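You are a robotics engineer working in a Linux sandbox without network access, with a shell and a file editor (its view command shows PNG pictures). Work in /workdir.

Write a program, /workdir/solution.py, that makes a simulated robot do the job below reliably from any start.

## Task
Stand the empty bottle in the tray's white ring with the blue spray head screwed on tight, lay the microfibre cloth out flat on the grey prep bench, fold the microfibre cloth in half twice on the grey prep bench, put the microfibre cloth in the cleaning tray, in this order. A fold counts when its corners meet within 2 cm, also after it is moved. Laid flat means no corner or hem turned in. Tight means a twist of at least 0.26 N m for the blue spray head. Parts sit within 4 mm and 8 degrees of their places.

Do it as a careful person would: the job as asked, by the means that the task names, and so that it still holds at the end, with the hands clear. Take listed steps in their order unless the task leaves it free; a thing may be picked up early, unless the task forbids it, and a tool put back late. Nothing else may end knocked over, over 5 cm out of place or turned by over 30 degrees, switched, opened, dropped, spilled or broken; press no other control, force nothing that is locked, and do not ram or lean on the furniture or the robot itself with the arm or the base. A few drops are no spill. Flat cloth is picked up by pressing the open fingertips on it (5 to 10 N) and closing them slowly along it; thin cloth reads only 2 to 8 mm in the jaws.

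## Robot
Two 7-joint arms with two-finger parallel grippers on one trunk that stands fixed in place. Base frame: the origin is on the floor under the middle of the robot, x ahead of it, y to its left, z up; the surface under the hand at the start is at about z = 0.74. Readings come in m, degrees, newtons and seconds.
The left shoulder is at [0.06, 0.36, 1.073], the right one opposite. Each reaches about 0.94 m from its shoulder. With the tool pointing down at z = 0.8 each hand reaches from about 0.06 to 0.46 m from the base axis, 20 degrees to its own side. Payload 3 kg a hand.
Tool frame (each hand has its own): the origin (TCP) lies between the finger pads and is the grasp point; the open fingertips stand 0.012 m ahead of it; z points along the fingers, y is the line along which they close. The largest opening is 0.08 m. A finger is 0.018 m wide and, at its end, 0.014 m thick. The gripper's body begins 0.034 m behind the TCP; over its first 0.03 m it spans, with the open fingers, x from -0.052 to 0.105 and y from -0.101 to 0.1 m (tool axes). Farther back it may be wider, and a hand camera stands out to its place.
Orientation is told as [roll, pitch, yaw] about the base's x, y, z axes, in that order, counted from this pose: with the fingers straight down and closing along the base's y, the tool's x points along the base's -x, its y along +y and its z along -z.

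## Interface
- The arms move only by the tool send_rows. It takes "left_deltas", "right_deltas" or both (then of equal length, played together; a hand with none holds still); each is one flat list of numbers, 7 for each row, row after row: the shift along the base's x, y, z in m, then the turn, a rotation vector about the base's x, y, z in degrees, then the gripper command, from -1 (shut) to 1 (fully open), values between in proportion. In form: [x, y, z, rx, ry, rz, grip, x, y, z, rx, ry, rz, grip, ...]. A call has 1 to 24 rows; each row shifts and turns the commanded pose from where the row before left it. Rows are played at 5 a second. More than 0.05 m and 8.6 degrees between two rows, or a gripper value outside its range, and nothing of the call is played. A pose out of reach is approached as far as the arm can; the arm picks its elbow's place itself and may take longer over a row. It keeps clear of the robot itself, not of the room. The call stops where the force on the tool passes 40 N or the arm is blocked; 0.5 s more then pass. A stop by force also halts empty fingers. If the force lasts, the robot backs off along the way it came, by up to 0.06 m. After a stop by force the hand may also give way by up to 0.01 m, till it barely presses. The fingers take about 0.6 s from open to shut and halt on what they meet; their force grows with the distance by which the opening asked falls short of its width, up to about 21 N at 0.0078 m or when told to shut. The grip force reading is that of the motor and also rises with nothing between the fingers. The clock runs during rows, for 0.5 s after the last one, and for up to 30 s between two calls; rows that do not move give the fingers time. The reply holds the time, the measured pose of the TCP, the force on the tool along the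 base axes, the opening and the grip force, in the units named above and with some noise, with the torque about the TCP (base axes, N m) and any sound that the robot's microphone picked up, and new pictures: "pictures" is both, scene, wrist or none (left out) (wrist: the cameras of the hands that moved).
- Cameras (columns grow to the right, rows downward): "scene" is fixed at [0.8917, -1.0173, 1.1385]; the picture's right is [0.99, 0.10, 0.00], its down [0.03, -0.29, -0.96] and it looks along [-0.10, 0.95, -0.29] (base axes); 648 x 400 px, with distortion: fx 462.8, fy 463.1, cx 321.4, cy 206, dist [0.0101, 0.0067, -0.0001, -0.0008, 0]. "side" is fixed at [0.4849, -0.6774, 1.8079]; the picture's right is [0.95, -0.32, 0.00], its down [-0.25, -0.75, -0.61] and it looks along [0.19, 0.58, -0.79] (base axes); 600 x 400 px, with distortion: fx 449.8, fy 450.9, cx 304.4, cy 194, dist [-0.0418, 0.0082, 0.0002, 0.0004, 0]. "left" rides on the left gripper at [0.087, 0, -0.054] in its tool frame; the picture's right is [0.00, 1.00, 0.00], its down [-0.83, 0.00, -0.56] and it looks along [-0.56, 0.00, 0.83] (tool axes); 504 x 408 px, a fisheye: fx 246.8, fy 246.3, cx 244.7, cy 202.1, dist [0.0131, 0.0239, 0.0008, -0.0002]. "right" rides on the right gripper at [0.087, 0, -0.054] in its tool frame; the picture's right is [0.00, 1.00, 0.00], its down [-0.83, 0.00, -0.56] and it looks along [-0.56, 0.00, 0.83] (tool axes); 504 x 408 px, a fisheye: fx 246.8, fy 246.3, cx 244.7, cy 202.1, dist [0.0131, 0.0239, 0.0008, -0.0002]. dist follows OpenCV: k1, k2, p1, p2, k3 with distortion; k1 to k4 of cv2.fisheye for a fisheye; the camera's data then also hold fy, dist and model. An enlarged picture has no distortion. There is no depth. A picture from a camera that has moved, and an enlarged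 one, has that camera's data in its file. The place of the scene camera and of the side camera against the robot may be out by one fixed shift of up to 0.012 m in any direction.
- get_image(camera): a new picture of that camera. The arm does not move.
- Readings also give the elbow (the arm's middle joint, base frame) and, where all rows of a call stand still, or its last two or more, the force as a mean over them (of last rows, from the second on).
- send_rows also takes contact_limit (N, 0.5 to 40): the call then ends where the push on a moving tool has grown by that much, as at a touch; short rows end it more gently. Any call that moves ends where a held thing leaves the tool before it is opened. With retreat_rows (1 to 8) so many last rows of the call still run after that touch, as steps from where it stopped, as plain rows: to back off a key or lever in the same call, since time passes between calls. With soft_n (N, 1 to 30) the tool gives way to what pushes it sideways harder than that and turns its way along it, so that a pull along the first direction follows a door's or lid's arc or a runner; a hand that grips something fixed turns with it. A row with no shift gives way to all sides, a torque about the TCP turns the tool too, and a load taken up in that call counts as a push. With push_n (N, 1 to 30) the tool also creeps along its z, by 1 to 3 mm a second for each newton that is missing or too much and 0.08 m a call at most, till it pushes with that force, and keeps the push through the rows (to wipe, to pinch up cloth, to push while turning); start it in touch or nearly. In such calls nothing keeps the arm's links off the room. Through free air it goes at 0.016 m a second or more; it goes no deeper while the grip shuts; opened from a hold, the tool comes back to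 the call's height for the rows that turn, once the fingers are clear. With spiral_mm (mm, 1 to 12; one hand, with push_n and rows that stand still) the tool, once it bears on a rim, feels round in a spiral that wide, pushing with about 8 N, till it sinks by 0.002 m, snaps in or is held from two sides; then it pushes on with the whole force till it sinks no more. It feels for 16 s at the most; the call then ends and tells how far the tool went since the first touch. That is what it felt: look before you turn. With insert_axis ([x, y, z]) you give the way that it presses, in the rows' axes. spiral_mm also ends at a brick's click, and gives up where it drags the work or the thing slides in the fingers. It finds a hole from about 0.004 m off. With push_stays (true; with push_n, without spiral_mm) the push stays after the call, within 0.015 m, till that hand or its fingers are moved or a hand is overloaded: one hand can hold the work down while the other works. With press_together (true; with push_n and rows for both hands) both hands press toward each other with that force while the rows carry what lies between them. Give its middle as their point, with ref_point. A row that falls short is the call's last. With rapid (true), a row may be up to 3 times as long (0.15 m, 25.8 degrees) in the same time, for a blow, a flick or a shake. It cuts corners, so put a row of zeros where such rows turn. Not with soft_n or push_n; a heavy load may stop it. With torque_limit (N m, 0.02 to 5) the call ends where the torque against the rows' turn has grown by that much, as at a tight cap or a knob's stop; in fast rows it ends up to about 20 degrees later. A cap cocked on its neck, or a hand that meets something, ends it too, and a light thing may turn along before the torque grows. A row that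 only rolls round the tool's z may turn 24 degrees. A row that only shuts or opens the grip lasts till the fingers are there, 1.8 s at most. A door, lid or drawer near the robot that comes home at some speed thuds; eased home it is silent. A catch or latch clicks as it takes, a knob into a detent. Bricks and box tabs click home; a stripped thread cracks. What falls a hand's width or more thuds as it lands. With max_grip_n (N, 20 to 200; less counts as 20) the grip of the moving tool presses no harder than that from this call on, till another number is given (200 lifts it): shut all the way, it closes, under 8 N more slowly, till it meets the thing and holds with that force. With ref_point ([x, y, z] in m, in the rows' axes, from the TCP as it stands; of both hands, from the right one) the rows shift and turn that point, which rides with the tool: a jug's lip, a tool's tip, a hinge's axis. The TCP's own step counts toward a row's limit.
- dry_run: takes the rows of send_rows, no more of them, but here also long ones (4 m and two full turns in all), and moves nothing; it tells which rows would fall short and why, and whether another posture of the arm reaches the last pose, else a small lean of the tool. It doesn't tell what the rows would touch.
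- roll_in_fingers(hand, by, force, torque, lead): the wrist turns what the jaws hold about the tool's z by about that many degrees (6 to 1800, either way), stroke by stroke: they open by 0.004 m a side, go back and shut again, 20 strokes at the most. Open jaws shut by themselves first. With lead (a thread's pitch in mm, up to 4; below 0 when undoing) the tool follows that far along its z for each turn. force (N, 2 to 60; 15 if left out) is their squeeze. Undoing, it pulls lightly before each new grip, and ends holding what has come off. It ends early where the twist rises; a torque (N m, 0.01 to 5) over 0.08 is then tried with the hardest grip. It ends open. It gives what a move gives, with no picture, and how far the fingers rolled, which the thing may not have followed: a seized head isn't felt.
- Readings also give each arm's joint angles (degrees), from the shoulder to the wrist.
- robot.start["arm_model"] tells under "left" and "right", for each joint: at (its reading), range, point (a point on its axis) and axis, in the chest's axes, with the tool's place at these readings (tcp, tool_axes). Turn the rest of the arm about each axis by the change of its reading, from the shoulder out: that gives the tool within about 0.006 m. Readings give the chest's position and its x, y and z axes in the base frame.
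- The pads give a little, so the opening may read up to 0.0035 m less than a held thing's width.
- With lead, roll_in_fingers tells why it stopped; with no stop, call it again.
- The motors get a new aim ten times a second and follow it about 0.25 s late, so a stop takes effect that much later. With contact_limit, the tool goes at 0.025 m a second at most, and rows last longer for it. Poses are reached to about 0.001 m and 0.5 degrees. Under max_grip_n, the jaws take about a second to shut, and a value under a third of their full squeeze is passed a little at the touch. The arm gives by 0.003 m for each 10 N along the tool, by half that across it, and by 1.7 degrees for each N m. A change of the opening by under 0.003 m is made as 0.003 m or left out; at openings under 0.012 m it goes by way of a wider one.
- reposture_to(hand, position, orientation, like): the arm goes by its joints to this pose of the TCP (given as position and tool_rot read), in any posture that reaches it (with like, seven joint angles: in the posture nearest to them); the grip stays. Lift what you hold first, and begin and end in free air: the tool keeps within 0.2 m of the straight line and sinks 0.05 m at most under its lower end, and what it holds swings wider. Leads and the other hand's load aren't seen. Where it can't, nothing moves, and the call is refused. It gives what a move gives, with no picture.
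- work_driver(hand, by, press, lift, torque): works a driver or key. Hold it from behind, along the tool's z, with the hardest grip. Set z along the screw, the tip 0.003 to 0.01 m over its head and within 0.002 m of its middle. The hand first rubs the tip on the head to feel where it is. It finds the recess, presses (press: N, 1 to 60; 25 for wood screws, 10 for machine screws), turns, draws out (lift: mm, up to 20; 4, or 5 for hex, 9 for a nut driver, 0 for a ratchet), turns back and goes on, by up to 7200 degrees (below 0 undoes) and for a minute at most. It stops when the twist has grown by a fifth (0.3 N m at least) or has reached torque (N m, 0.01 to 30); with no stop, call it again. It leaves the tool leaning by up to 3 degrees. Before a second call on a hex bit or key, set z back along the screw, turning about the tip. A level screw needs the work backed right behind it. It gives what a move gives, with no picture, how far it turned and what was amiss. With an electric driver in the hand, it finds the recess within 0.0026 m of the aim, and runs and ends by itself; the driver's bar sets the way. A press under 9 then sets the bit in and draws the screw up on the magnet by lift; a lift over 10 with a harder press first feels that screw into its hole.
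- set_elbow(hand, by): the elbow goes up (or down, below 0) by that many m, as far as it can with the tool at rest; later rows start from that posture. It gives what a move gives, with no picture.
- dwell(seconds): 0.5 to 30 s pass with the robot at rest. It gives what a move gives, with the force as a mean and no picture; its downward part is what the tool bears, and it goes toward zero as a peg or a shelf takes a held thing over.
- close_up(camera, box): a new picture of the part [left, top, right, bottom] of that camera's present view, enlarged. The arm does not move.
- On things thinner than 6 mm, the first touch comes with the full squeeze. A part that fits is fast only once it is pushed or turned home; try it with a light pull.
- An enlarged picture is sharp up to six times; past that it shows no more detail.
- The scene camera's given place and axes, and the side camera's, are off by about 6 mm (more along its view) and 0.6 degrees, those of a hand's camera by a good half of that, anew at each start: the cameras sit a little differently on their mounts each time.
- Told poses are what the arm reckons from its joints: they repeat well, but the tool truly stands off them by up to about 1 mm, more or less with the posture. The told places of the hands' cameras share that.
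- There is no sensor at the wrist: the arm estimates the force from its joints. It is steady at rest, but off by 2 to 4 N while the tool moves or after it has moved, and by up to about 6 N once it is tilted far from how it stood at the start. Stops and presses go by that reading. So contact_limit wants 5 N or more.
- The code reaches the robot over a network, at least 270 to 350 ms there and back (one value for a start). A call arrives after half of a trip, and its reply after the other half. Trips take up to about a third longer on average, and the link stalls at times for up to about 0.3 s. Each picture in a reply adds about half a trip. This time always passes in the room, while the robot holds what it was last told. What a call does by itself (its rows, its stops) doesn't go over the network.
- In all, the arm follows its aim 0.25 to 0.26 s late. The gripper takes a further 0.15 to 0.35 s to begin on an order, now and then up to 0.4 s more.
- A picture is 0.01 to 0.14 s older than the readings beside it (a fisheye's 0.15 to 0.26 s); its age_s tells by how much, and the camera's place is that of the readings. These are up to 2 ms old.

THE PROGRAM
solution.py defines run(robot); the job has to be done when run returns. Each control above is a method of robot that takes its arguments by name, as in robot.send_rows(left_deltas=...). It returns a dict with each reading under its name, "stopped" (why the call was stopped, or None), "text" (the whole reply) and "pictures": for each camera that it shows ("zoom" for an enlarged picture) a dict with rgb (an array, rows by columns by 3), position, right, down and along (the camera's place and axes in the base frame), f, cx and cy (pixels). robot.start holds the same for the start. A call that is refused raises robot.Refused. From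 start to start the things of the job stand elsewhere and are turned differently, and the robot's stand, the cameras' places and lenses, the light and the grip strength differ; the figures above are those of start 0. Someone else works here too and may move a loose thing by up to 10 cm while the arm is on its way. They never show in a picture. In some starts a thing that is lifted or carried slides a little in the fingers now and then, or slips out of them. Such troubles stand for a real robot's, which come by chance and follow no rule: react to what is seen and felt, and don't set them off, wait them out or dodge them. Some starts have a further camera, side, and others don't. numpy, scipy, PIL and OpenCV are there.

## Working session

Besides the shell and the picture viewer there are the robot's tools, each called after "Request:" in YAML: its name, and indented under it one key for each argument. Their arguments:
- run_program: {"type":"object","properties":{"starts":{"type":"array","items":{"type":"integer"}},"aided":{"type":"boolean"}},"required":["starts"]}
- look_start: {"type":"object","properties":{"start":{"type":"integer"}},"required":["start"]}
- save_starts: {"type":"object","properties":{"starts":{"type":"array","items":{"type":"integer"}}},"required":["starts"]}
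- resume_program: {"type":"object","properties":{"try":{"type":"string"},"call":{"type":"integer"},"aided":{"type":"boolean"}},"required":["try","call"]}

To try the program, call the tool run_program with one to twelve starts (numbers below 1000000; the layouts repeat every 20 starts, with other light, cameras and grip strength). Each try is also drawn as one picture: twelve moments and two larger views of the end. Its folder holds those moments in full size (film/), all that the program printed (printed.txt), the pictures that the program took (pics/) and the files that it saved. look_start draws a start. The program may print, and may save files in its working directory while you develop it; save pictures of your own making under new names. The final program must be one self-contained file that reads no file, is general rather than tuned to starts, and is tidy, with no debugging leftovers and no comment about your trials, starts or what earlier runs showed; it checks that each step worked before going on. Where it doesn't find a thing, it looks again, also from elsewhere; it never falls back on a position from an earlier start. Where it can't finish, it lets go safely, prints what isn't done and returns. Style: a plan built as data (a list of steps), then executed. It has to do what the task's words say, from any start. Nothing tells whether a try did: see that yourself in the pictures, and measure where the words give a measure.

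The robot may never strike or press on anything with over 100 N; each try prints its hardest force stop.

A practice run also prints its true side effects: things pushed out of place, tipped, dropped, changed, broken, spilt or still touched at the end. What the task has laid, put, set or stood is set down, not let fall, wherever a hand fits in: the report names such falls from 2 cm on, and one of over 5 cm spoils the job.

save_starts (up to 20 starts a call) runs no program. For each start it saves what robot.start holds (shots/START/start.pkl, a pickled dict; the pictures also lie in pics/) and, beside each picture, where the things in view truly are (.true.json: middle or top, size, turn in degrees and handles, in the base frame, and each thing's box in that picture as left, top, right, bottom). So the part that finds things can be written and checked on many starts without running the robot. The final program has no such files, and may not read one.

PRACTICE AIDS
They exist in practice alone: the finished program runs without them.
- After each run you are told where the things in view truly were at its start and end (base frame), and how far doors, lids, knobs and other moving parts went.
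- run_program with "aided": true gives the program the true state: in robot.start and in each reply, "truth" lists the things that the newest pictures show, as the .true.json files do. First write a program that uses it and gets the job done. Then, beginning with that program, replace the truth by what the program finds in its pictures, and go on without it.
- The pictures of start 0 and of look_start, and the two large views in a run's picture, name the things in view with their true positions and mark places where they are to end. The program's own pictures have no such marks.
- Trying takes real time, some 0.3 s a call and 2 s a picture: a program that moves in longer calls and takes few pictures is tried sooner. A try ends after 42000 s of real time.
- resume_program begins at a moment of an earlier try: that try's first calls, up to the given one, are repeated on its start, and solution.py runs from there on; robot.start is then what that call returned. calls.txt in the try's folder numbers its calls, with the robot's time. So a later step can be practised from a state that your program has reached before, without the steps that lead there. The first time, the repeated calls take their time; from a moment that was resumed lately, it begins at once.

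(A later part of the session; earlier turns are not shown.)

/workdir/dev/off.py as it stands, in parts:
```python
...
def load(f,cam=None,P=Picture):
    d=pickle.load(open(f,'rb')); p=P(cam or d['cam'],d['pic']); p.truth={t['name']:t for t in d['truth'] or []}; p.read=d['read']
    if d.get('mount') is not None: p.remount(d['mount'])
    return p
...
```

```bash
cd /workdir; cat dev/hook.py dev/resume.py dev/r_fold.py dev/build.py dev/ed.py dev/rep.py dev/off.py dev/mont.py; cat dev/q/a3.py.taken; ls runs | tail -30
```

```text
# ================= development logging
import os, pickle, sys, traceback
_S = int(os.getcwd().split('start')[-1]) if 'start' in os.getcwd() else 0
_truth = {}; _n = [0]; _job = [None]
def _log(*a):
    with open('log.txt', 'a') as f: print(*a, file=f)
def _mm(v): return '(' + ' '.join('%d' % round(x * 1000) for x in v) + ')'
def _state(b):
    for t in b.readings.get('truth') or []: _truth[t['name']] = t
    r = b.readings; out = []
    for h in HANDS: out.append('%s%s y%d w%.1f' % (h[0].upper(), _mm(b.place(h)), yaw_of(h, b.place(h), b.frame(h)), b.width(h) * 1000))
    if 'bottle' not in b.posts:
        out.append('T%.2f/%.2f' % (r['left_torque'][2], r['right_torque'][2]))
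        for k, n in (('b', 'empty spray bottle'), ('h', 'blue spray head')):
            if n in _truth: t = _truth[n]; out.append('%s%s y%d t%d' % (k, _mm(t['centre']), t['yaw'], t['tilt']))
    elif 'microfibre cloth' in _truth:
        t = _truth['microfibre cloth']; out.append(' '.join(_mm(np.array(c) - [0, 0, .74]) for c in t['own_corners']) + ' %s top%d' % (t['lies_open'], t['top_z'] * 1000 - 740))
    return ' '.join(out)
def _who():
    return '/'.join([f.name for f in traceback.extract_stack() if f.filename == __file__ and not f.name.startswith(('_', '<')) and f.name not in ('run', 'move_both', 'sight', 'travel')][-2:])
_move, _picture, _init = Body.move, Body.picture, Job.__init__
def _jinit(self, robot): _init(self, robot); _job[0] = self
def _mv(self, *a, **k):
    try: return _move(self, *a, **k)
    finally:
        r = self.readings
        ex = [l[:160] for l in r['text'].split('\n') if not l.startswith(('time', 'left_', 'right_', 'left j', 'right j', 'chest', 'taken'))]
        _log('%.0f' % r['time'], _who(), _state(self), *ex)
def _pic(self, camera, box=None):
    p = _picture(self, camera, box); r = self.readings; _n[0] += 1; name = '%03d_%s' % (_n[0], _who().split('/')[-1]); st = _state(self)
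    pickle.dump({'pic': r['pictures'][camera if box is None else 'zoom'], 'truth': list(_truth.values()), 'cam': camera, 'mount': self.mounts[camera].error if camera in self.mounts else None,
                 'read': {k: v for k, v in r.items() if k not in ('pictures', 'arm_model')}}, open(name + '.pkl', 'wb'))
    cv2.imwrite(name + '.jpg', r['pictures'][camera if box is None else 'zoom']['rgb'][:, :, ::-1])
    if box is None: _log('%.0f' % r['time'], 'PIC', name, camera)
    return p
Body.move, Body.picture, Job.__init__ = _mv, _pic, _jinit
def _wrap(name, show):
    f = globals()[name]
    def _g(*a, **k):
        v = f(*a, **k); _log('   >', name, show(v)); return v
    globals()[name] = _g
_wrap('fit_pose', lambda v: '%s %s %.2f' % (np.round(v[0][:3] * 1000, 1), np.round(v[0][3:], 1), v[1] * 1000)) if 0 else None
_wrap('see_head', lambda v: '%s %s' % (np.round(v[:3] * 1000, 1), np.round(v[3:], 1)))
_wrap('head_in_hand', lambda v: '%s %s' % (np.round(v[:3] * 1000, 1), np.round(v[3:], 1)))
_wrap('see_bottle', lambda v: np.round(v * 1000, 1)); _wrap('fit_ring', lambda v: np.round(v * 1000, 1)); _wrap('see_tip', _mm); _wrap('cinch', lambda v: '%.2f' % v)
_wrap('see_cloth', lambda c: 'd%.0f b%.0f s%.2f gaps%s corners %s' % (c.depth * 1000, c.breadth * 1000, c.spread, _mm(np.linalg.norm(c.corners - c.box, axis=1)), ' '.join(map(_mm, c.corners))))
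def _gaps():
    c = np.array(_truth['microfibre cloth']['own_corners']); D = c[:, None] - c[None]
    return np.linalg.norm(D[..., :2], axis=-1) * 1000, np.linalg.norm(D, axis=-1) * 1000
def _step(s):
    def _do(job):
        _log('==', s.what)
        try: s.do(job)
        except Exception as e: _log('!!', repr(e)); raise
        t = job.body.readings['time']
        if 'microfibre cloth' in _truth:
            h, d = _gaps()
            if s.do is lay_flat: print('flat t%d open %s' % (t, _truth['microfibre cloth']['lies_open']))
            if s.do is fold_once: print('fold1', np.sort(h, 1)[:, 1].round().astype(int)[[0, 2]], np.sort(d, 1)[:, 1].max().round())
            if s.do in (fold_again, stow_cloth): print(s.do.__name__, 't%d xy %d 3d %d' % (t, h.max(), d.max()))
    _do.__name__ = s.do.__name__
    return _do
_dos = {s.do: _step(s) for s in PLAN}
PLAN[:] = [s._replace(do=_dos[s.do], again_from=_dos[s.again_from]) for s in PLAN]

# ================= resumed experiments
import glob as _glob, time as _time
def _take_variant():
    for f in sorted(_glob.glob('/workdir/dev/q/*.py')):
        try: os.rename(f, f + '.taken'); return os.path.basename(f), open(f + '.taken').read()
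        except OSError: pass
    return 'none', ''
def _restore(robot, folder):
    job = Job(robot); b = job.body
    for f in sorted(_glob.glob(folder + '/0[0-4]*.pkl')):
        d = pickle.load(open(f, 'rb'))
        if d['mount'] is not None: b.mounts[d['cam']].error = d['mount']
        T = {t['name']: t for t in d['truth']}
    b.cameras = ['scene', 'left', 'right']
    job.stand = np.array(T['steel stand']['centre'][:2]); b.posts['stand'] = Post(job.stand, STAND_RADIUS, STAND_TOP)
    job.tray = Tray(np.array(T['cleaning tray']['centre'][:2]), heading(0)); job.edge = job.tray.middle[0] - 0.205
    job.ring = job.tray.middle + [0.108, 0.04]; b.posts['bottle'] = Post(job.ring, 0.04, 0.945)
    return job
def _rel(job, tag):
    _state(job.body); c = np.array(_truth['microfibre cloth']['own_corners']); c[:, 2] -= .74
    h, d = _gaps(); o = c[np.argmin(c[:, 1] + 3 * c[:, 2])] * [1, 1, 0]
    print(tag, 't%d' % job.body.readings['time'], ' '.join(_mm(x - o) for x in c), 'top%d' % (_truth['microfibre cloth']['top_z'] * 1000 - 740), 'xy %d 3d %d' % (h.max(), d.max()) if h.max() < 100 else '')
def _side(job, where):
    p = job.body.picture('scene'); job.body.picture('scene', p.box_round(p.pixels(np.array([at(where + d, BENCH) for d in ([.09, .05], [-.09, -.05])]))))
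def _pat(job, hand, spots, yaw, z, opening=0.012, clear=0.035):
    b = job.body
    b.travel(**{hand: To(at(spots[0], 0.81), pointing_down(yaw), opening)})
    path = []
    for s in spots: path += [To(at(s, z + clear)), To(at(s, z), rows=2), wait(2), To(at(s, z + clear))]
    b.move(**{hand: path}, step=0.04)
def _corners(job):
    _state(job.body); return np.array(_truth['microfibre cloth']['own_corners'])[:, :2]
def run(robot):
    name, code = _take_variant(); t0 = _time.time()
    job = _restore(robot, '/workdir/runs/026_start4')
    job.cloth = cloth_in(job.body.picture('left'), np.array([0.53, 0.16]), 0.32)
    exec(code, globals())
    print(name)
    experiment(job)
    print('real %.0f' % (_time.time() - t0))
import sys, glob
parts=[open(f).read() for f in sorted(glob.glob('/workdir/src/[a-z]_*.py'))]
open('/workdir/dev/core.py','w').write(''.join(parts))
if len(sys.argv)>1:
    open('/workdir/solution.py','w').write(''.join(parts)+''.join(open(f).read() for f in sys.argv[1:] if f!='clean'))
A,B,C,D,E_,F=['/workdir/src/'+n for n in ('a_geom.py','b_see.py','c_body.py','d_bottle.py','e_cloth.py','f_plan.py')]
def sub(path, old, new, count=1):
    s=open(path).read(); assert old in s, (path, old[:70]); open(path,'w').write(s.replace(old,new,count))
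def between(path, start, end, new):
    s=open(path).read(); a=s.index(start); b=s.index(end,a+1) if end else len(s); open(path,'w').write(s[:a]+new+s[b:])
import sys,glob,re
# short report of a run: troubles, step times, printed
for d in sorted(glob.glob('/workdir/runs/%03d_start*'%int(sys.argv[1])),key=lambda s:int(s.split('start')[-1])):
    L=open(d+'/log.txt').read().split('\n'); t='0'; out=[]
    for l in L:
        if l[:1].isdigit(): t=l.split()[0]
        if l.startswith('!!'): out.append('%s:%s'%(t,l[11:90]))
    print(d.split('/')[-1],t,*out,sep=' | ')
import sys; sys.path.insert(0,'/workdir/src'); sys.path.insert(0,'/workdir/dev')
from core import *
import pickle, glob, os
from mont import mont
np.set_printoptions(suppress=True, linewidth=200)
def load(f,cam=None,P=Picture):
    d=pickle.load(open(f,'rb')); p=P(cam or d['cam'],d['pic']); p.truth={t['name']:t for t in d['truth'] or []}; p.read=d['read']
    if d.get('mount') is not None: p.remount(d['mount'])
    return p
ST=(2,3,15,16,17,18,19)
import sys, cv2, numpy as np, os
def mont(files, out, cols=3, h=None):
    ims = [(cv2.imread(f) if os.path.exists(f) else np.zeros((50,50,3),np.uint8)) if isinstance(f, str) else f for f in files]
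    if h: ims = [cv2.resize(i, (int(i.shape[1]*h/i.shape[0]), h), interpolation=cv2.INTER_AREA if i.shape[0]>h else cv2.INTER_CUBIC) for i in ims]
    H = max(i.shape[0] for i in ims); W = max(i.shape[1] for i in ims)
    cols = min(cols, len(ims)); rows = -(-len(ims) // cols)
    M = np.zeros((rows*H, cols*W, 3), np.uint8)
    for k, (i, f) in enumerate(zip(ims, files)):
        r, c = divmod(k, cols); M[r*H:r*H+i.shape[0], c*W:c*W+i.shape[1]] = i
        if isinstance(f, str): cv2.putText(M, os.path.basename(f)[:-4], (c*W+4, r*H+14), 0, 0.45, (0,0,255), 1)
    cv2.imwrite(out, M)
if __name__ == '__main__':
    a = sys.argv[1:]; cols = 3; h = None
    while a[0].startswith('-'):
        if a[0] == '-c': cols = int(a[1])
        if a[0] == '-h': h = int(a[1])
        a = a[2:]
    mont(a, '/workdir/view/m.png', cols, h)
FOLD_SHIFT=0.0
def experiment(job):
    fold_once(job); _rel(job,'f1'); c=_corners(job); m=job.cloth.middle
    aw=job.cloth.away; ac=job.cloth.across
    _pat(job,'left',[c[3]-0.02*aw-0.008*ac],-88,0.757); _side(job,m); _rel(job,'patL')
    _pat(job,'left',[c[0]-0.085*aw+0.01*ac, c[0]-0.035*aw+0.01*ac],-88,0.757); job.body.move(left=To(job.body.place('left')+[0,0.1,0.05])); _side(job,m); _rel(job,'patR')
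    _pat(job,'left',[c[0]-0.15*aw+k*ac for k in (0.02,0.075,0.13,0.185,0.235)],2,0.757,clear=0.03); job.body.move(left=To(job.body.place('left')+[0,0.05,0.08])); _side(job,m); _rel(job,'patloop')
017_start44
018_start44
019_start44
020_start44
021_start44
022_start44
023_start15
023_start16
023_start17
023_start18
023_start19
023_start2
023_start3
024_start19
024_start2
024_start8
024_start9
025_start13
025_start19
025_start2
025_start4
025_start8
025_start9
026_start19
026_start2
026_start4
026_start8
027_start4
028_start4
029_start4
```

```bash
cd /workdir; grep -v PIC runs/026_start4/log.txt | awk '/== lay the cloth/{f=1} f' | cut -c1-230; python - <<'E'
import pickle,glob
f=sorted(glob.glob('/workdir/runs/026_start4/*.pkl'))[-1]
d=pickle.load(open(f,'rb'))
for t in d['truth']:
    if 'cloth' in t['name']: print(t)
E
ls runs/029_start4 runs/028_start4 | head -60
```

```text
== lay the cloth out flat
180 find_cloth/search L(419 359 1150) y0 w79.9 R(480 -99 1151) y0 w79.9 (386 -87 7) (407 -230 2) (387 -179 64) (508 -93 2) 0.3 top79
187 lay_flat/see_cloth L(450 479 1079) y-29 w79.9 R(439 -117 1023) y90 w79.9 (386 -87 7) (407 -230 2) (387 -179 64) (508 -93 2) 0.3 top79
   > see_cloth d229 b168 s0.29 gaps(77 8 67 28) corners (336 -157) (417 -310) (388 -90) (540 -153)
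191 take_tip/pinch_cloth L(450 479 1080) y-29 w79.9 R(388 -102 871) y4 w79.9 (386 -87 7) (407 -230 2) (387 -179 64) (508 -93 2) 0.3 top79
   > see_tip (388 -89)
194 take_tip/pinch_cloth L(449 479 1080) y-29 w79.9 R(390 -102 758) y4 w43.6 (386 -87 5) (407 -230 2) (390 -178 42) (508 -93 2) 0.3 top76
197 take_tip/pinch_cloth L(450 479 1080) y-29 w79.9 R(390 -101 755) y4 w2.3 (392 -101 13) (407 -229 2) (393 -168 38) (512 -95 2) 0.3 top76
202 open_out/trail_from_right_hand L(450 479 1080) y-29 w79.9 R(404 209 1189) y0 w2.3 (405 209 447) (435 241 146) (365 130 39) (382 278 210) 0.18 top447
206 open_out/trail_from_right_hand L(450 479 1080) y-29 w79.9 R(403 -371 774) y0 w2.3 (405 -370 32) (511 -111 2) (313 20 13) (489 -166 3) 0.54 top32
210 open_out/trail_from_right_hand L(496 -95 1023) y-19 w79.9 R(403 -371 774) y0 w2.3 (406 -370 32) (511 -111 2) (313 20 13) (489 -166 3) 0.54 top32
215 take_tip/pinch_cloth L(315 7 870) y-153 w79.9 R(403 -371 774) y0 w2.3 (406 -371 32) (511 -111 2) (314 20 13) (489 -166 3) 0.54 top32
   > see_tip (309 18)
218 take_tip/pinch_cloth L(314 6 758) y-153 w43.9 R(403 -371 774) y0 w2.3 (406 -371 32) (511 -112 2) (305 14 13) (489 -166 3) 0.55 top32
227 take_tip/pinch_cloth L(314 6 756) y-152 w8.3 R(403 -371 774) y0 w2.3 (406 -371 32) (508 -108 2) (306 0 10) (487 -163 3) 0.55 top33
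231 lay_flat/open_out L(550 270 987) y-180 w2.3 R(550 -111 989) y0 w2.3 (552 -111 247) (554 134 62) (539 270 244) (582 23 39) 0.22 top247
234 lay_flat/open_out L(340 269 767) y-179 w2.3 R(339 -111 769) y0 w2.3 (342 -111 28) (512 130 2) (328 270 26) (515 29 6) 0.59 top28
236 open_out/release_cloth L(340 270 878) y-179 w30.4 R(340 -111 769) y0 w2.3 (342 -111 27) (512 129 2) (321 282 23) (515 29 6) 0.59 top27
240 lay_flat/open_out L(508 11 1020) y-45 w79.9 R(340 -111 769) y0 w2.3 (342 -111 27) (512 129 2) (321 282 23) (515 29 6) 0.59 top27
244 take_tip/pinch_cloth L(499 33 868) y-94 w79.9 R(340 -111 769) y0 w2.3 (342 -111 27) (512 129 2) (321 282 23) (515 29 6) 0.59 top27
   > see_tip (513 28)
247 take_tip/pinch_cloth L(500 30 755) y-94 w43.9 R(340 -111 769) y0 w2.3 (342 -111 27) (512 129 2) (321 282 23) (515 29 6) 0.59 top27
251 take_tip/pinch_cloth L(499 29 755) y-94 w3.6 R(340 -111 769) y0 w2.3 (342 -111 27) (522 119 2) (330 273 25) (500 31 9) 0.58 top27
254 lay_flat/open_out L(385 201 998) y-89 w3.6 R(384 0 999) y90 w2.3 (383 4 257) (310 -29 12) (280 222 4) (386 202 252) 0.33 top257
256 open_out/lay_down L(306 272 1108) y-91 w3.6 R(302 49 1111) y90 w2.3 (302 53 369) (287 43 58) (308 294 57) (304 274 363) 0.08 top369
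260 open_out/lay_down L(666 271 768) y-89 w3.6 R(663 50 769) y90 w2.3 (663 55 28) (374 30 9) (368 285 3) (667 273 22) 0.93 top28
269 lay_down/release_cloth L(665 274 876) y-89 w24.4 R(664 45 878) y90 w25.4 (710 42 3) (376 30 9) (368 285 4) (701 290 4) 1.0 top9
274 lay_down/see_cloth L(522 93 1021) y-89 w79.9 R(429 -361 1079) y30 w79.9 (710 42 3) (376 30 9) (368 285 4) (701 290 4) 1.0 top9
   > see_cloth d336 b257 s0.99 gaps(6 6 9 6) corners (370 285) (377 33) (697 289) (706 47)
== fold the cloth in half
279 fold_once/pinch_cloth L(384 274 868) y-88 w79.9 R(388 44 868) y91 w79.9 (710 42 3) (376 30 9) (368 285 4) (701 290 4) 1.0 top9
   > see_tip (369 286)
   > see_tip (379 30)
282 fold_once/pinch_cloth L(383 275 755) y-88 w43.9 R(391 41 757) y91 w43.9 (710 42 3) (376 30 10) (367 285 3) (701 290 4) 1.0 top10
291 fold_once/pinch_cloth L(383 275 755) y-88 w8.3 R(391 42 755) y92 w8.3 (693 39 2) (391 38 13) (380 283 2) (684 292 4) 0.96 top19
293 fold_once L(519 279 881) y-88 w3.6 R(527 45 881) y91 w4.0 (693 40 3) (527 43 139) (518 287 128) (684 292 4) 0.59 top144
   > see_tip (681 291)
   > see_tip (696 41)
297 fold_once L(644 271 765) y-86 w3.6 R(662 44 765) y93 w4.0 (705 43 3) (662 42 23) (643 280 12) (683 293 4) 0.52 top34
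300 fold_once/release_cloth L(645 271 876) y-86 w24.4 R(662 45 875) y93 w24.8 (704 42 3) (689 37 6) (669 283 22) (684 293 5) 0.52 top26
304 fold_once/see_cloth L(605 94 961) y-90 w79.5 R(429 -360 1077) y29 w79.9 (704 42 3) (689 37 6) (669 283 22) (684 293 5) 0.52 top26
   > see_cloth d172 b270 s0.52 gaps(9 3 13 11) corners (519 289) (537 22) (681 292) (701 46)
== fold the cloth in half again
308 fold_again/pinch_cloth L(617 274 868) y4 w79.5 R(429 -360 1078) y29 w79.9 (704 42 3) (689 37 6) (669 283 22) (684 293 5) 0.52 top26
   > see_tip (681 291)
311 fold_again/pinch_cloth L(617 273 757) y4 w49.5 R(429 -360 1078) y29 w79.9 (704 42 3) (689 37 6) (669 283 22) (684 293 5) 0.52 top26
314 fold_again/pinch_cloth L(618 272 756) y4 w7.3 R(429 -360 1078) y29 w79.9 (708 64 3) (692 58 6) (666 300 30) (668 313 2) 0.49 top34
316 fold_again L(625 170 855) y4 w5.0 R(429 -360 1078) y29 w79.9 (708 64 3) (692 58 6) (680 165 132) (669 216 105) 0.31 top134
   > see_tip (687 54)
319 fold_again L(626 76 772) y4 w5.3 R(429 -360 1078) y29 w79.9 (708 64 3) (692 57 4) (685 76 49) (681 113 24) 0.25 top63
322 fold_again/release_cloth L(627 76 882) y4 w45.2 R(429 -360 1078) y29 w79.9 (709 64 3) (694 57 4) (686 37 12) (696 48 23) 0.27 top46
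325 fold_again/see_cloth L(599 43 940) y-90 w79.9 R(429 -360 1078) y29 w79.9 (709 64 3) (694 57 4) (686 37 12) (696 48 23) 0.27 top46
   > see_cloth d181 b142 s0.28 gaps(9 8 3 14) corners (527 163) (534 35) (702 177) (701 47)
== put the cloth in the tray
330 stow_cloth L(445 318 1059) y-90 w79.9 R(429 -360 1078) y29 w79.9 (709 64 3) (694 57 4) (686 37 12) (696 48 23) 0.27 top46
334 stow_cloth/pinch_cloth L(614 161 867) y1 w79.9 R(429 -360 1078) y29 w79.9 (709 64 3) (694 57 4) (686 37 12) (696 48 23) 0.27 top46
   > see_tip (529 159)
337 stow_cloth/pinch_cloth L(616 157 760) y1 w60.1 R(429 -360 1078) y29 w79.9 (709 64 3) (694 57 4) (686 37 12) (696 48 23) 0.27 top46
341 stow_cloth/pinch_cloth L(616 156 762) y1 w11.2 R(429 -360 1078) y29 w79.9 (708 79 2) (692 72 4) (684 53 12) (692 64 23) 0.24 top45
346 stow_cloth L(435 518 769) y0 w9.9 R(429 -360 1078) y29 w79.9 (522 422 6) (504 417 8) (492 407 20) (500 420 27) 0.25 top51
348 stow_cloth/release_cloth L(435 517 879) y0 w39.9 R(430 -360 1077) y29 w79.9 (520 407 7) (502 402 8) (490 392 19) (499 405 27) 0.27 top51
352 stow_cloth/see_cloth L(435 400 990) y-89 w79.9 R(429 -360 1078) y29 w79.9 (520 407 7) (502 402 8) (490 392 19) (499 405 27) 0.27 top51
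   > see_cloth d187 b145 s0.30 gaps(9 14 4 19) corners (346 533) (342 405) (522 530) (518 407)
== take the hands clear
355 withdraw L(450 481 1076) y-29 w79.9 R(429 -359 1078) y29 w79.9 (520 407 7) (502 402 8) (490 392 19) (499 405 27) 0.27 top51
{'name': 'microfibre cloth', 'centre': [0.428, 0.464, 0.754], 'corners': [[0.355, 0.527, 0.751], [0.351, 0.402, 0.749], [0.52, 0.407, 0.747], [0.517, 0.525, 0.76]], 'top_z': 0.791, 'own_corners': [[0.52, 0.407, 0.747], [0.502, 0.402, 0.748], [0.49, 0.392, 0.759], [0.499, 0.405, 0.767]], 'lies_open': 0.27}
runs/028_start4:
001_.jpg
001_.pkl
002_see_tip.jpg
002_see_tip.pkl
003_see_tip.jpg
003_see_tip.pkl
004_see_tip.jpg
004_see_tip.pkl
005_see_tip.jpg
005_see_tip.pkl
006_see_cloth.jpg
006_see_cloth.pkl
007_.jpg
007_.pkl
008_.jpg
008_.pkl
calls.txt
film
film.png
log.txt
pics
printed.txt
solution.py

runs/029_start4:
001_.jpg
001_.pkl
002_see_tip.jpg
002_see_tip.pkl
003_see_tip.jpg
003_see_tip.pkl
004_see_tip.jpg
004_see_tip.pkl
005_see_tip.jpg
005_see_tip.pkl
006_see_cloth.jpg
006_see_cloth.pkl
007_.jpg
007_.pkl
008_.jpg
008_.pkl
009_.jpg
009_.pkl
010_.jpg
010_.pkl
011_.jpg
011_.pkl
012_.jpg
012_.pkl
calls.txt
film
film.png
log.txt
pics
printed.txt
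solution.py
```

```bash
cd /workdir; cat runs/027_start4/printed.txt runs/028_start4/printed.txt runs/029_start4/printed.txt; python dev/mont.py -c 2 -h 380 runs/029_start4/006_see_cloth.jpg runs/029_start4/008_.jpg runs/029_start4/010_.jpg runs/029_start4/012_.jpg
```

```text
a1.py
f1 t304 (0 0 3) (-10 -1 6) (-36 247 23) (-19 250 5) top25 
real 293
a2.py
f1 t304 (15 10 3) (0 0 6) (-12 248 23) (-4 262 5) top25 
real 291
a3.py
f1 t303 (0 0 3) (-6 1 6) (-29 250 25) (-17 252 5) top27 
patL t309 (0 0 3) (-6 1 6) (-23 252 15) (-17 254 4) top27 
patR t318 (0 0 2) (-6 1 6) (-25 251 15) (-19 253 4) top26 
patloop t332 (0 0 2) (-5 2 6) (-24 250 15) (-17 252 4) top18 
real 424
```

View /workdir/view/m.png

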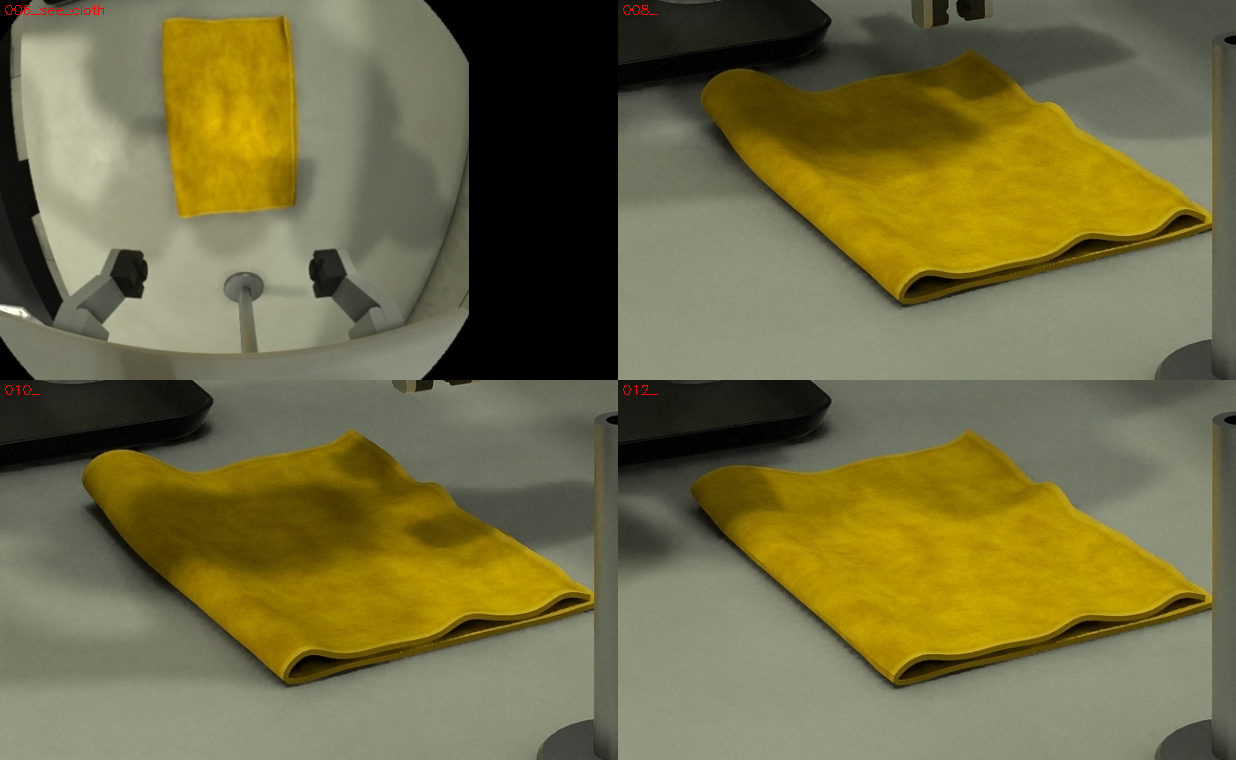

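```bash
cd /workdir; python dev/rep.py 26; for s in 2 19; do echo "--- $s"; grep -v PIC runs/026_start$s/log.txt | awk '/== lay the cloth/{f=1} f' | cut -c1-200 | sed 's/w79.9//g; s/take_tip\///; s/lay_flat\///' | head -48; done
```

```text
026_start2 | 324 | 225:'the left hand has no hold of the cloth') | 252:'the right hand has no hold of the cloth') | 275:'the right hand has no hold of the cloth') | 294:'a pose is out of reach') | 308:'a pose is out of reach') | 320:'a pose is out of reach')
026_start4 | 355
026_start8 | 387 | 68:'stopped in row 5 (right hand): the held thing left the tool; the commanded pos | 382:'the cloth does not lie within the tray')
026_start19 | 274 | 192:'a pose is out of reach') | 214:'a pose is out of reach') | 228:'a pose is out of reach') | 242:'a pose is out of reach') | 256:'a pose is out of reach') | 270:'a pose is out of reach')
--- 2
== lay the cloth out flat
180 find_cloth/search L(421 360 1151) y0  R(480 -100 1150) y0  (486 -37 7) (507 -180 2) (487 -129 64) (608 -43 2) 0.3 top79
187 see_cloth L(452 479 1081) y-30  R(544 -69 1022) y90  (486 -37 7) (507 -180 2) (487 -129 64) (608 -43 2) 0.3 top79
   > see_cloth d168 b230 s0.30 gaps(67 78 29 8) corners (488 -41) (436 -109) (640 -104) (517 -262)
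191 pinch_cloth L(451 479 1081) y-30  R(490 -54 870) y3  (486 -37 7) (507 -180 2) (487 -129 64) (608 -43 2) 0.3 top79
   > see_tip (489 -39)
194 pinch_cloth L(452 479 1081) y-30  R(489 -53 757) y3 w43.9 (486 -37 5) (507 -180 2) (489 -129 41) (608 -43 2) 0.3 top76
198 pinch_cloth L(451 479 1081) y-30  R(490 -52 754) y3 w2.4 (493 -51 15) (507 -179 2) (494 -117 38) (611 -44 2) 0.3 top77
202 open_out/trail_from_right_hand L(452 479 1081) y-30  R(496 288 1186) y-4 w2.2 (499 287 449) (535 325 142) (467 200 37) (526 390 223) 0.17 top449
207 open_out/trail_from_right_hand L(452 479 1081) y-30  R(496 -292 771) y0 w2.2 (500 -291 32) (352 -26 9) (568 96 7) (344 -121 0) 0.58 top32
211 open_out/trail_from_right_hand L(591 -16 1024) y-20  R(496 -291 771) y0 w2.2 (500 -290 32) (352 -26 9) (568 96 7) (344 -121 0) 0.58 top32
215 pinch_cloth L(565 81 871) y-17  R(496 -292 771) y0 w2.2 (500 -291 33) (352 -26 9) (568 96 7) (345 -121 0) 0.58 top33
   > see_tip (570 95)
218 pinch_cloth L(568 82 758) y-17 w43.9 R(496 -292 771) y0 w2.2 (500 -291 33) (352 -26 9) (573 93 2) (344 -121 0) 0.58 top33
225 pinch_cloth L(568 81 756) y-17 w0.0 R(496 -291 771) y0 w2.2 (500 -291 33) (361 -19 8) (575 111 2) (358 -110 2) 0.58 top33
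!! Trouble('the left hand has no hold of the cloth')
226 let_go L(568 81 756) y-17 w0.0 R(496 -291 767) y0 w2.2 (500 -291 29) (361 -19 8) (575 111 2) (358 -110 2) 0.58 top29
231 let_go L(568 81 756) y-17 w0.0 R(496 -291 997) y0 w49.7 (504 -303 21) (361 -18 8) (576 111 2) (358 -106 1) 0.59 top28
235 let_go L(568 82 999) y-17 w49.9 R(496 -292 996) y0 w49.7 (504 -304 20) (361 -18 8) (579 104 3) (358 -106 1) 0.6 top27
== lay the cloth out flat
239 see_cloth L(450 481 1079) y-29 w79.7 R(449 2 1019) y90 w79.7 (504 -304 20) (361 -18 8) (579 104 3) (358 -106 1) 0.6 top27
242 see_cloth L(450 481 1078) y-29 w79.7 R(520 -38 1079) y22 w79.7 (504 -304 20) (361 -18 8) (579 104 3) (358 -106 1) 0.6 top27
   > see_cloth d208 b414 s0.59 gaps(160 159 14 2) corners (363 -16) (361 -114) (586 91) (506 -308)
246 pinch_cloth L(450 480 1078) y-29 w79.7 R(576 85 866) y-19 w79.7 (504 -304 20) (361 -18 8) (579 104 3) (358 -106 1) 0.6 top27
   > see_tip (580 102)
249 pinch_cloth L(450 480 1078) y-29 w79.7 R(576 90 755) y-19 w43.7 (504 -304 20) (361 -18 8) (579 105 2) (358 -106 1) 0.6 top27
252 pinch_cloth L(450 480 1079) y-29 w79.7 R(577 90 755) y-19 w0.0 (510 -289 20) (369 -4 8) (578 100 2) (367 -87 2) 0.58 top27
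!! Trouble('the right hand has no hold of the cloth')
256 let_go L(450 480 1078) y-29 w79.7 R(575 89 995) y-19 w49.7 (510 -290 20) (369 -4 8) (589 119 4) (367 -87 2) 0.6 top27
259 let_go L(450 480 1077) y-29 w79.7 R(575 89 995) y-19 w49.7 (510 -290 20) (369 -4 8) (589 119 4) (367 -87 2) 0.6 top27
== lay the cloth out flat
262 see_cloth L(450 480 1078) y-29 w79.7 R(451 -18 1018) y90 w79.7 (510 -290 20) (369 -4 8) (589 119 4) (367 -87 2) 0.6 top27
265 see_cloth L(450 480 1078) y-29 w79.7 R(527 -36 1078) y22 w79.7 (510 -290 20) (369 -4 8) (589 119 4) (367 -87 2) 0.6 top27
   > see_cloth d208 b415 s0.59 gaps(146 162 15 2) corners (399 13) (372 -94) (599 103) (512 -293)
269 pinch_cloth L(450 480 1078) y-29 w79.7 R(585 100 866) y-11 w79.7 (510 -290 20) (369 -4 8) (589 119 4) (367 -87 2) 0.6 top27
   > see_tip (591 116)
272 pinch_cloth L(450 480 1078) y-29 w79.7 R(588 103 755) y-11 w43.7 (510 -290 20) (369 -4 8) (590 119 2) (367 -87 2) 0.6 top27
275 pinch_cloth L(450 480 1078) y-29 w79.7 R(588 103 755) y-11 w0.0 (520 -273 19) (376 10 8) (591 133 2) (376 -71 2) 0.6 top27
!! Trouble('the right hand has no hold of the cloth')
279 let_go L(450 480 1078) y-29 w79.7 R(587 102 996) y-11 w49.9 (520 -273 19) (376 10 8) (596 133 3) (376 -71 2) 0.59 top27
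281 let_go L(450 480 1077) y-29 w79.7 R(587 102 997) y-11 w49.9 (520 -273 19) (376 10 8) (596 133 3) (376 -71 2) 0.59 top27
== lay the cloth out flat
284 see_cloth L(450 480 1078) y-29 w79.7 R(461 -1 1020) y89  (520 -273 19) (376 10 8) (596 133 3) (376 -71 2) 0.59 top27
289 see_cloth L(537 -75 1081) y-22 w79.7 R(429 -361 1076) y29  (520 -273 19) (376 10 8) (596 133 3) (376 -71 2) 0.59 top27
   > see_cloth d207 b410 s0.58 gaps(133 161 18 2) corners (423 39) (381 -76) (600 124) (522 -272)
292 pinch_cloth L(537 -74 1081) y-22 w79.7 R(409 -179 1076) y53  (520 -273 19) (376 10 8) (596 133 3) (376 -71 2) 0.59 top27 right hand out of reach, approached as far as the arm can: ro
293 pinch_cloth L(536 -74 1081) y-22 w79.7 R(409 -180 1076) y53  (520 -273 19) (376 10 8) (596 133 3) (376 -71 2) 0.59 top27 right hand out of reach, approached as far as the arm can: ro
294 pinch_cloth L(536 -74 1081) y-22 w79.7 R(409 -180 1076) y53  (520 -273 19) (376 10 8) (596 133 3) (376 -71 2) 0.59 top27 right hand out of reach, approached as far as the arm can: ro
--- 19
== lay the cloth out flat
171 find_cloth/search L(419 361 1150) y0 w80.2 R(480 -100 1151) y0 w80.2 (386 13 7) (407 -130 2) (387 -79 64) (508 7 2) 0.3 top79
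177 see_cloth L(449 481 1080) y-29 w80.2 R(428 -15 1023) y90 w80.2 (386 13 7) (407 -130 2) (387 -79 64) (508 7 2) 0.3 top79
   > see_cloth d229 b167 s0.29 gaps(76 7 66 28) corners (334 -58) (416 -210) (386 11) (538 -53)
181 pinch_cloth L(449 480 1080) y-29 w80.2 R(385 -1 870) y4 w80.2 (386 13 7) (407 -130 2) (387 -79 64) (508 7 2) 0.3 top79
   > see_tip (388 11)
184 pinch_cloth L(449 480 1080) y-29 w80.2 R(389 -2 757) y4 w44.1 (386 13 6) (407 -130 2) (389 -78 41) (508 7 2) 0.3 top76
188 pinch_cloth L(449 480 1080) y-29 w80.2 R(389 -2 755) y4 w2.3 (394 -1 15) (406 -129 2) (393 -67 38) (512 5 2) 0.3 top76
192 open_out/trail_from_right_hand L(449 480 1080) y-29 w80.2 R(394 298 1156) y-2 w2.3 (398 297 417) (435 302 115) (327 280 2) (412 382 181) 0.16 top417 right hand out of reach, approached as far as t
!! Trouble('a pose is out of reach')
194 let_go L(449 480 1080) y-29 w80.2 R(393 298 780) y-1 w2.3 (398 298 42) (380 409 8) (354 231 2) (479 336 7) 0.33 top46
199 let_go L(449 480 1080) y-29 w80.2 R(393 298 1000) y-2 w50.2 (431 372 42) (380 409 7) (354 231 2) (480 336 6) 0.35 top54
201 let_go L(449 480 1080) y-29 w80.2 R(393 298 1000) y-2 w50.2 (431 372 42) (380 409 7) (354 231 2) (480 336 6) 0.35 top54
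== lay the cloth out flat
203 see_cloth L(450 480 1080) y-30 w80.2 R(420 -6 1023) y90 w80.2 (431 372 42) (380 409 7) (354 231 2) (480 336 6) 0.35 top54
208 see_cloth L(430 198 1083) y-22 w80.2 R(430 -360 1080) y30 w80.2 (431 372 42) (380 409 7) (354 231 2) (480 336 6) 0.35 top54
   > see_cloth d191 b225 s0.35 gaps(14 49 57 51) corners (297 413) (328 212) (433 382) (472 244)
211 pinch_cloth L(430 198 1083) y-22 w80.2 R(365 49 1080) y87 w80.2 (431 372 42) (380 409 7) (354 231 2) (480 336 6) 0.35 top54 right hand out of reach, approached as far as the arm can: row 
213 pinch_cloth L(430 198 1083) y-22 w80.2 R(365 51 1080) y88 w80.2 (431 372 42) (380 409 7) (354 231 2) (480 336 6) 0.35 top54 right hand out of reach, approached as far as the arm can: row 
214 pinch_cloth L(430 198 1083) y-22 w80.2 R(365 51 1080) y88 w80.2 (431 372 42) (380 409 7) (354 231 2) (480 336 6) 0.35 top54 right hand out of reach, approached as far as the arm can: row 
!! Trouble('a pose is out of reach')
216 let_go L(430 198 1083) y-22 w80.2 R(365 51 1080) y88 w80.2 (431 372 42) (380 409 7) (354 231 2) (480 336 6) 0.35 top54
218 let_go L(430 198 1083) y-22 w80.2 R(365 51 1080) y88 w80.2 (431 372 42) (380 409 7) (354 231 2) (480 336 6) 0.35 top54
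== lay the cloth out flat
221 see_cloth L(379 241 1023) y-90 w80.2 R(430 -360 1080) y29 w80.2 (431 372 42) (380 409 7) (354 231 2) (480 336 6) 0.35 top54
   > see_cloth d192 b225 s0.35 gaps(14 52 82 52) corners (296 414) (330 213) (476 336) (472 245)
225 pinch_cloth L(380 241 1023) y-90 w80.2 R(362 81 1080) y91 w80.2 (431 372 42) (380 409 7) (354 231 2) (480 336 6) 0.35 top54 right hand out of reach, approached as far as the arm can: row 
227 pinch_cloth L(380 241 1023) y-90 w80.2 R(362 81 1080) y91 w80.2 (431 372 42) (380 409 7) (354 231 2) (480 336 6) 0.35 top54 right hand out of reach, approached as far as the arm can: row 
228 pinch_cloth L(380 241 1023) y-90 w80.2 R(362 81 1080) y91 w80.2 (431 372 42) (380 409 7) (354 231 2) (480 336 6) 0.35 top54 right hand out of reach, approached as far as the arm can: row 
!! Trouble('a pose is out of reach')
230 let_go L(380 241 1023) y-90 w80.2 R(362 81 1080) y91 w80.2 (431 372 42) (380 409 7) (354 231 2) (480 336 6) 0.35 top54
232 let_go L(380 241 1023) y-90 w80.2 R(362 81 1080) y91 w80.2 (431 372 42) (380 409 7) (354 231 2) (480 336 6) 0.35 top54
== lay the cloth out flat
235 see_cloth L(379 241 1022) y-90 w80.2 R(429 -360 1080) y30 w80.2 (431 372 42) (380 409 7) (354 231 2) (480 336 6) 0.35 top54
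   > see_cloth d192 b225 s0.35 gaps(14 47 66 49) corners (295 413) (329 214) (451 360) (473 245)
239 pinch_cloth L(379 241 1022) y-90 w80.2 R(361 79 1080) y92 w80.2 (431 372 42) (380 409 7) (354 231 2) (480 336 6) 0.35 top54 right hand out of reach, approached as far as the arm can: row 
241 pinch_cloth L(379 241 1022) y-90 w80.2 R(361 79 1080) y92 w80.2 (431 372 42) (380 409 7) (354 231 2) (480 336 6) 0.35 top54 right hand out of reach, approached as far as the arm can: row 
242 pinch_cloth L(379 241 1022) y-90 w80.2 R(361 79 1080) y92 w80.2 (431 372 42) (380 409 7) (354 231 2) (480 336 6) 0.35 top54 right hand out of reach, approached as far as the arm can: row 
!! Trouble('a pose is out of reach')
244 let_go L(379 241 1022) y-90 w80.2 R(361 79 1080) y92 w80.2 (431 372 42) (380 409 7) (354 231 2) (480 336 6) 0.35 top54
246 let_go L(379 241 1022) y-90 w80.2 R(361 79 1080) y92 w80.2 (431 372 42) (380 409 7) (354 231 2) (480 336 6) 0.35 top54
== lay the cloth out flat
249 see_cloth L(382 241 1023) y-90 w80.2 R(429 -361 1079) y30 w80.2 (431 372 42) (380 409 7) (354 231 2) (480 336 6) 0.35 top54
   > see_cloth d192 b225 s0.35 gaps(13 52 82 52) corners (296 414) (329 214) (476 336) (472 244)
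253 pinch_cloth L(381 242 1023) y-90 w80.2 R(360 82 1080) y92 w80.2 (431 372 42) (380 409 7) (354 231 2) (480 336 6) 0.35 top54 right hand out of reach, approached as far as the arm can: row 
254 pinch_cloth L(381 242 1023) y-90 w80.2 R(361 82 1080) y92 w80.2 (431 372 42) (380 409 7) (354 231 2) (480 336 6) 0.35 top54 right hand out of reach, approached as far as the arm can: row 
256 pinch_cloth L(381 242 1023) y-90 w80.2 R(361 82 1080) y92 w80.2 (431 372 42) (380 409 7) (354 231 2) (480 336 6) 0.35 top54 right hand out of reach, approached as far as the arm can: row 
!! Trouble('a pose is out of reach')
```

```bash
cd /workdir; ls -d runs/01[3-7]_* | tr '\n' ' '; echo; d=$(ls -d runs/017_* | head -1); awk '/^def fold/{f=1} f' $d/solution.py | head -150 | cut -c1-220
```

```text
runs/013_start44 runs/014_start44 runs/015_start44 runs/016_start44 runs/017_start44 
```

```bash
cd /workdir; ls runs/017_start44 | head -20; wc runs/017_start44/solution.py; grep -n "def " runs/017_start44/solution.py | tail -22; for n in 14 15 16 17; do echo "-- $n"; cut -c1-200 runs/0${n}_start44/printed.txt | head -14; done
```

```text
calls.txt
film
film.png
fold1.pkl
fold1.png
fold1_o.png
fold1s.pkl
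fold1s.png
fold2.pkl
fold2.png
fold2_o.png
fold2s.pkl
fold2s.png
log.txt
pics
printed.txt
solution.py
tray.pkl
tray.png
tray_o.png
  39  504 3262 runs/017_start44/solution.py
9:def run(robot):
12:def go(robot):
-- 14
{'side': 0.045, 'ins': 0.008, 'w': 0.04, 'ins2': 0.034, 'w2': 0.056}
take t109 l(373 241 14) w8.8 r(367 78 14) w6.4 (355 40 21) (680 34 3) (682 288 12) (355 274 11) 0.98 0.761
down t113 l(650 244 26) w3.3 r(657 78 24) w2.2 (663 39 24) (680 33 4) (695 284 12) (638 276 11) 0.52 0.767
fold1 t118 (672 38 8) (679 33 2) (694 286 13) (687 286 13) 0.52 0.761
take2 t127 l(618 256 17) w6.6 (674 59 8) (682 53 2) (686 292 8) (680 286 10) 0.46 0.772
down2 t130 l(611 118 34) w6.6 (674 59 8) (682 53 2) (687 139 24) (676 140 21) 0.26 0.789
fold2 t134 (675 63 8) (683 57 2) (688 119 26) (681 119 25) 0.26 0.811
pick t141 l(608 198 21) w0.0 (677 91 7) (684 84 2) (684 87 11) (661 60 2) 0.29 0.787
tray down t145 l(429 516 29) w0.0 (677 94 7) (684 87 2) (684 89 10) (661 62 2) 0.29 0.785
tray t149 (677 94 7) (684 87 2) (684 89 10) (661 62 2) 0.29 0.785
-- 15
{'side': 0.014, 'ins': 0.034, 'w': 0.05, 'ins2': 0.028, 'w2': 0.05}
take t106 l(399 271 14) w9.5 r(393 46 14) w9.7 (380 33 1) (674 32 3) (678 287 11) (385 287 1) 0.92 0.763
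down t110 l(618 274 25) w9.2 r(617 46 24) w9.7 (602 33 7) (674 32 3) (681 286 12) (604 290 8) 0.52 0.768
fold1 t115 (676 35 9) (674 31 2) (682 286 11) (677 290 8) 0.52 0.761
take2 t122 l(608 262 17) w4.0 (678 54 10) (676 49 2) (672 283 9) (661 295 20) 0.47 0.776
down2 t125 l(606 98 32) w4.0 (681 56 8) (679 51 2) (669 118 25) (661 129 22) 0.26 0.783
fold2 t129 (682 56 6) (679 51 2) (675 113 20) (672 125 19) 0.26 0.787
pick t137 l(599 190 20) w0.0 (684 85 5) (681 80 2) (679 139 21) (676 148 20) 0.25 0.784
tray down t141 l(429 516 29) w0.0 (684 87 5) (681 82 2) (678 141 20) (676 150 20) 0.25 0.783
tray t145 (684 87 5) (681 82 2) (678 141 20) (676 150 20) 0.25 0.783
-- 16
{'side': 0.04, 'ins': 0.032, 'w': 0.05, 'ins2': 0.02, 'w2': 0.07}
take t109 l(397 245 14) w7.5 r(392 72 14) w8.8 (376 36 2) (673 32 3) (676 287 12) (377 284 5) 0.89 0.763
down t113 l(615 249 25) w7.0 r(617 73 24) w8.6 (604 37 10) (674 32 3) (678 286 13) (590 284 15) 0.51 0.775
fold1 t119 (676 37 9) (673 31 2) (680 286 11) (672 290 6) 0.51 0.761
STOP ['stopped in row 6 (left hand): the held thing left the tool; the comman']
-- 17
{'side': 0.012, 'ins': 0.005, 'w': 0.034, 'ins2': 0.04, 'w2': 0.06}
take t100 l(370 274 14) w1.5 r(364 45 17) w2.2 (365 35 7) (685 38 3) (681 293 12) (370 280 11) 0.97 0.753
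down t104 l(654 282 25) w1.5 r(668 49 24) w2.2 (668 39 14) (689 38 2) (684 292 12) (655 288 21) 0.51 0.763
fold1 t109 (683 41 10) (689 39 2) (684 293 12) (673 295 13) 0.51 0.762
take2 t117 l(610 253 17) w7.0 (685 64 9) (690 61 2) (676 293 9) (666 289 8) 0.45 0.771
down2 t120 l(614 122 34) w6.4 (684 65 9) (690 62 2) (688 150 24) (675 151 20) 0.26 0.798
fold2 t124 (686 69 7) (691 65 2) (691 68 9) (672 36 2) 0.29 0.783
pick t132 l(601 161 22) w8.4 (686 88 9) (692 84 2) (691 88 11) (672 55 2) 0.25 0.776
tray down t137 l(429 515 30) w7.0 (520 441 12) (523 424 6) (529 459 12) (511 412 12) 0.26 0.784
tray t141 (520 438 12) (523 421 6) (532 458 11) (511 409 12) 0.28 0.783
```

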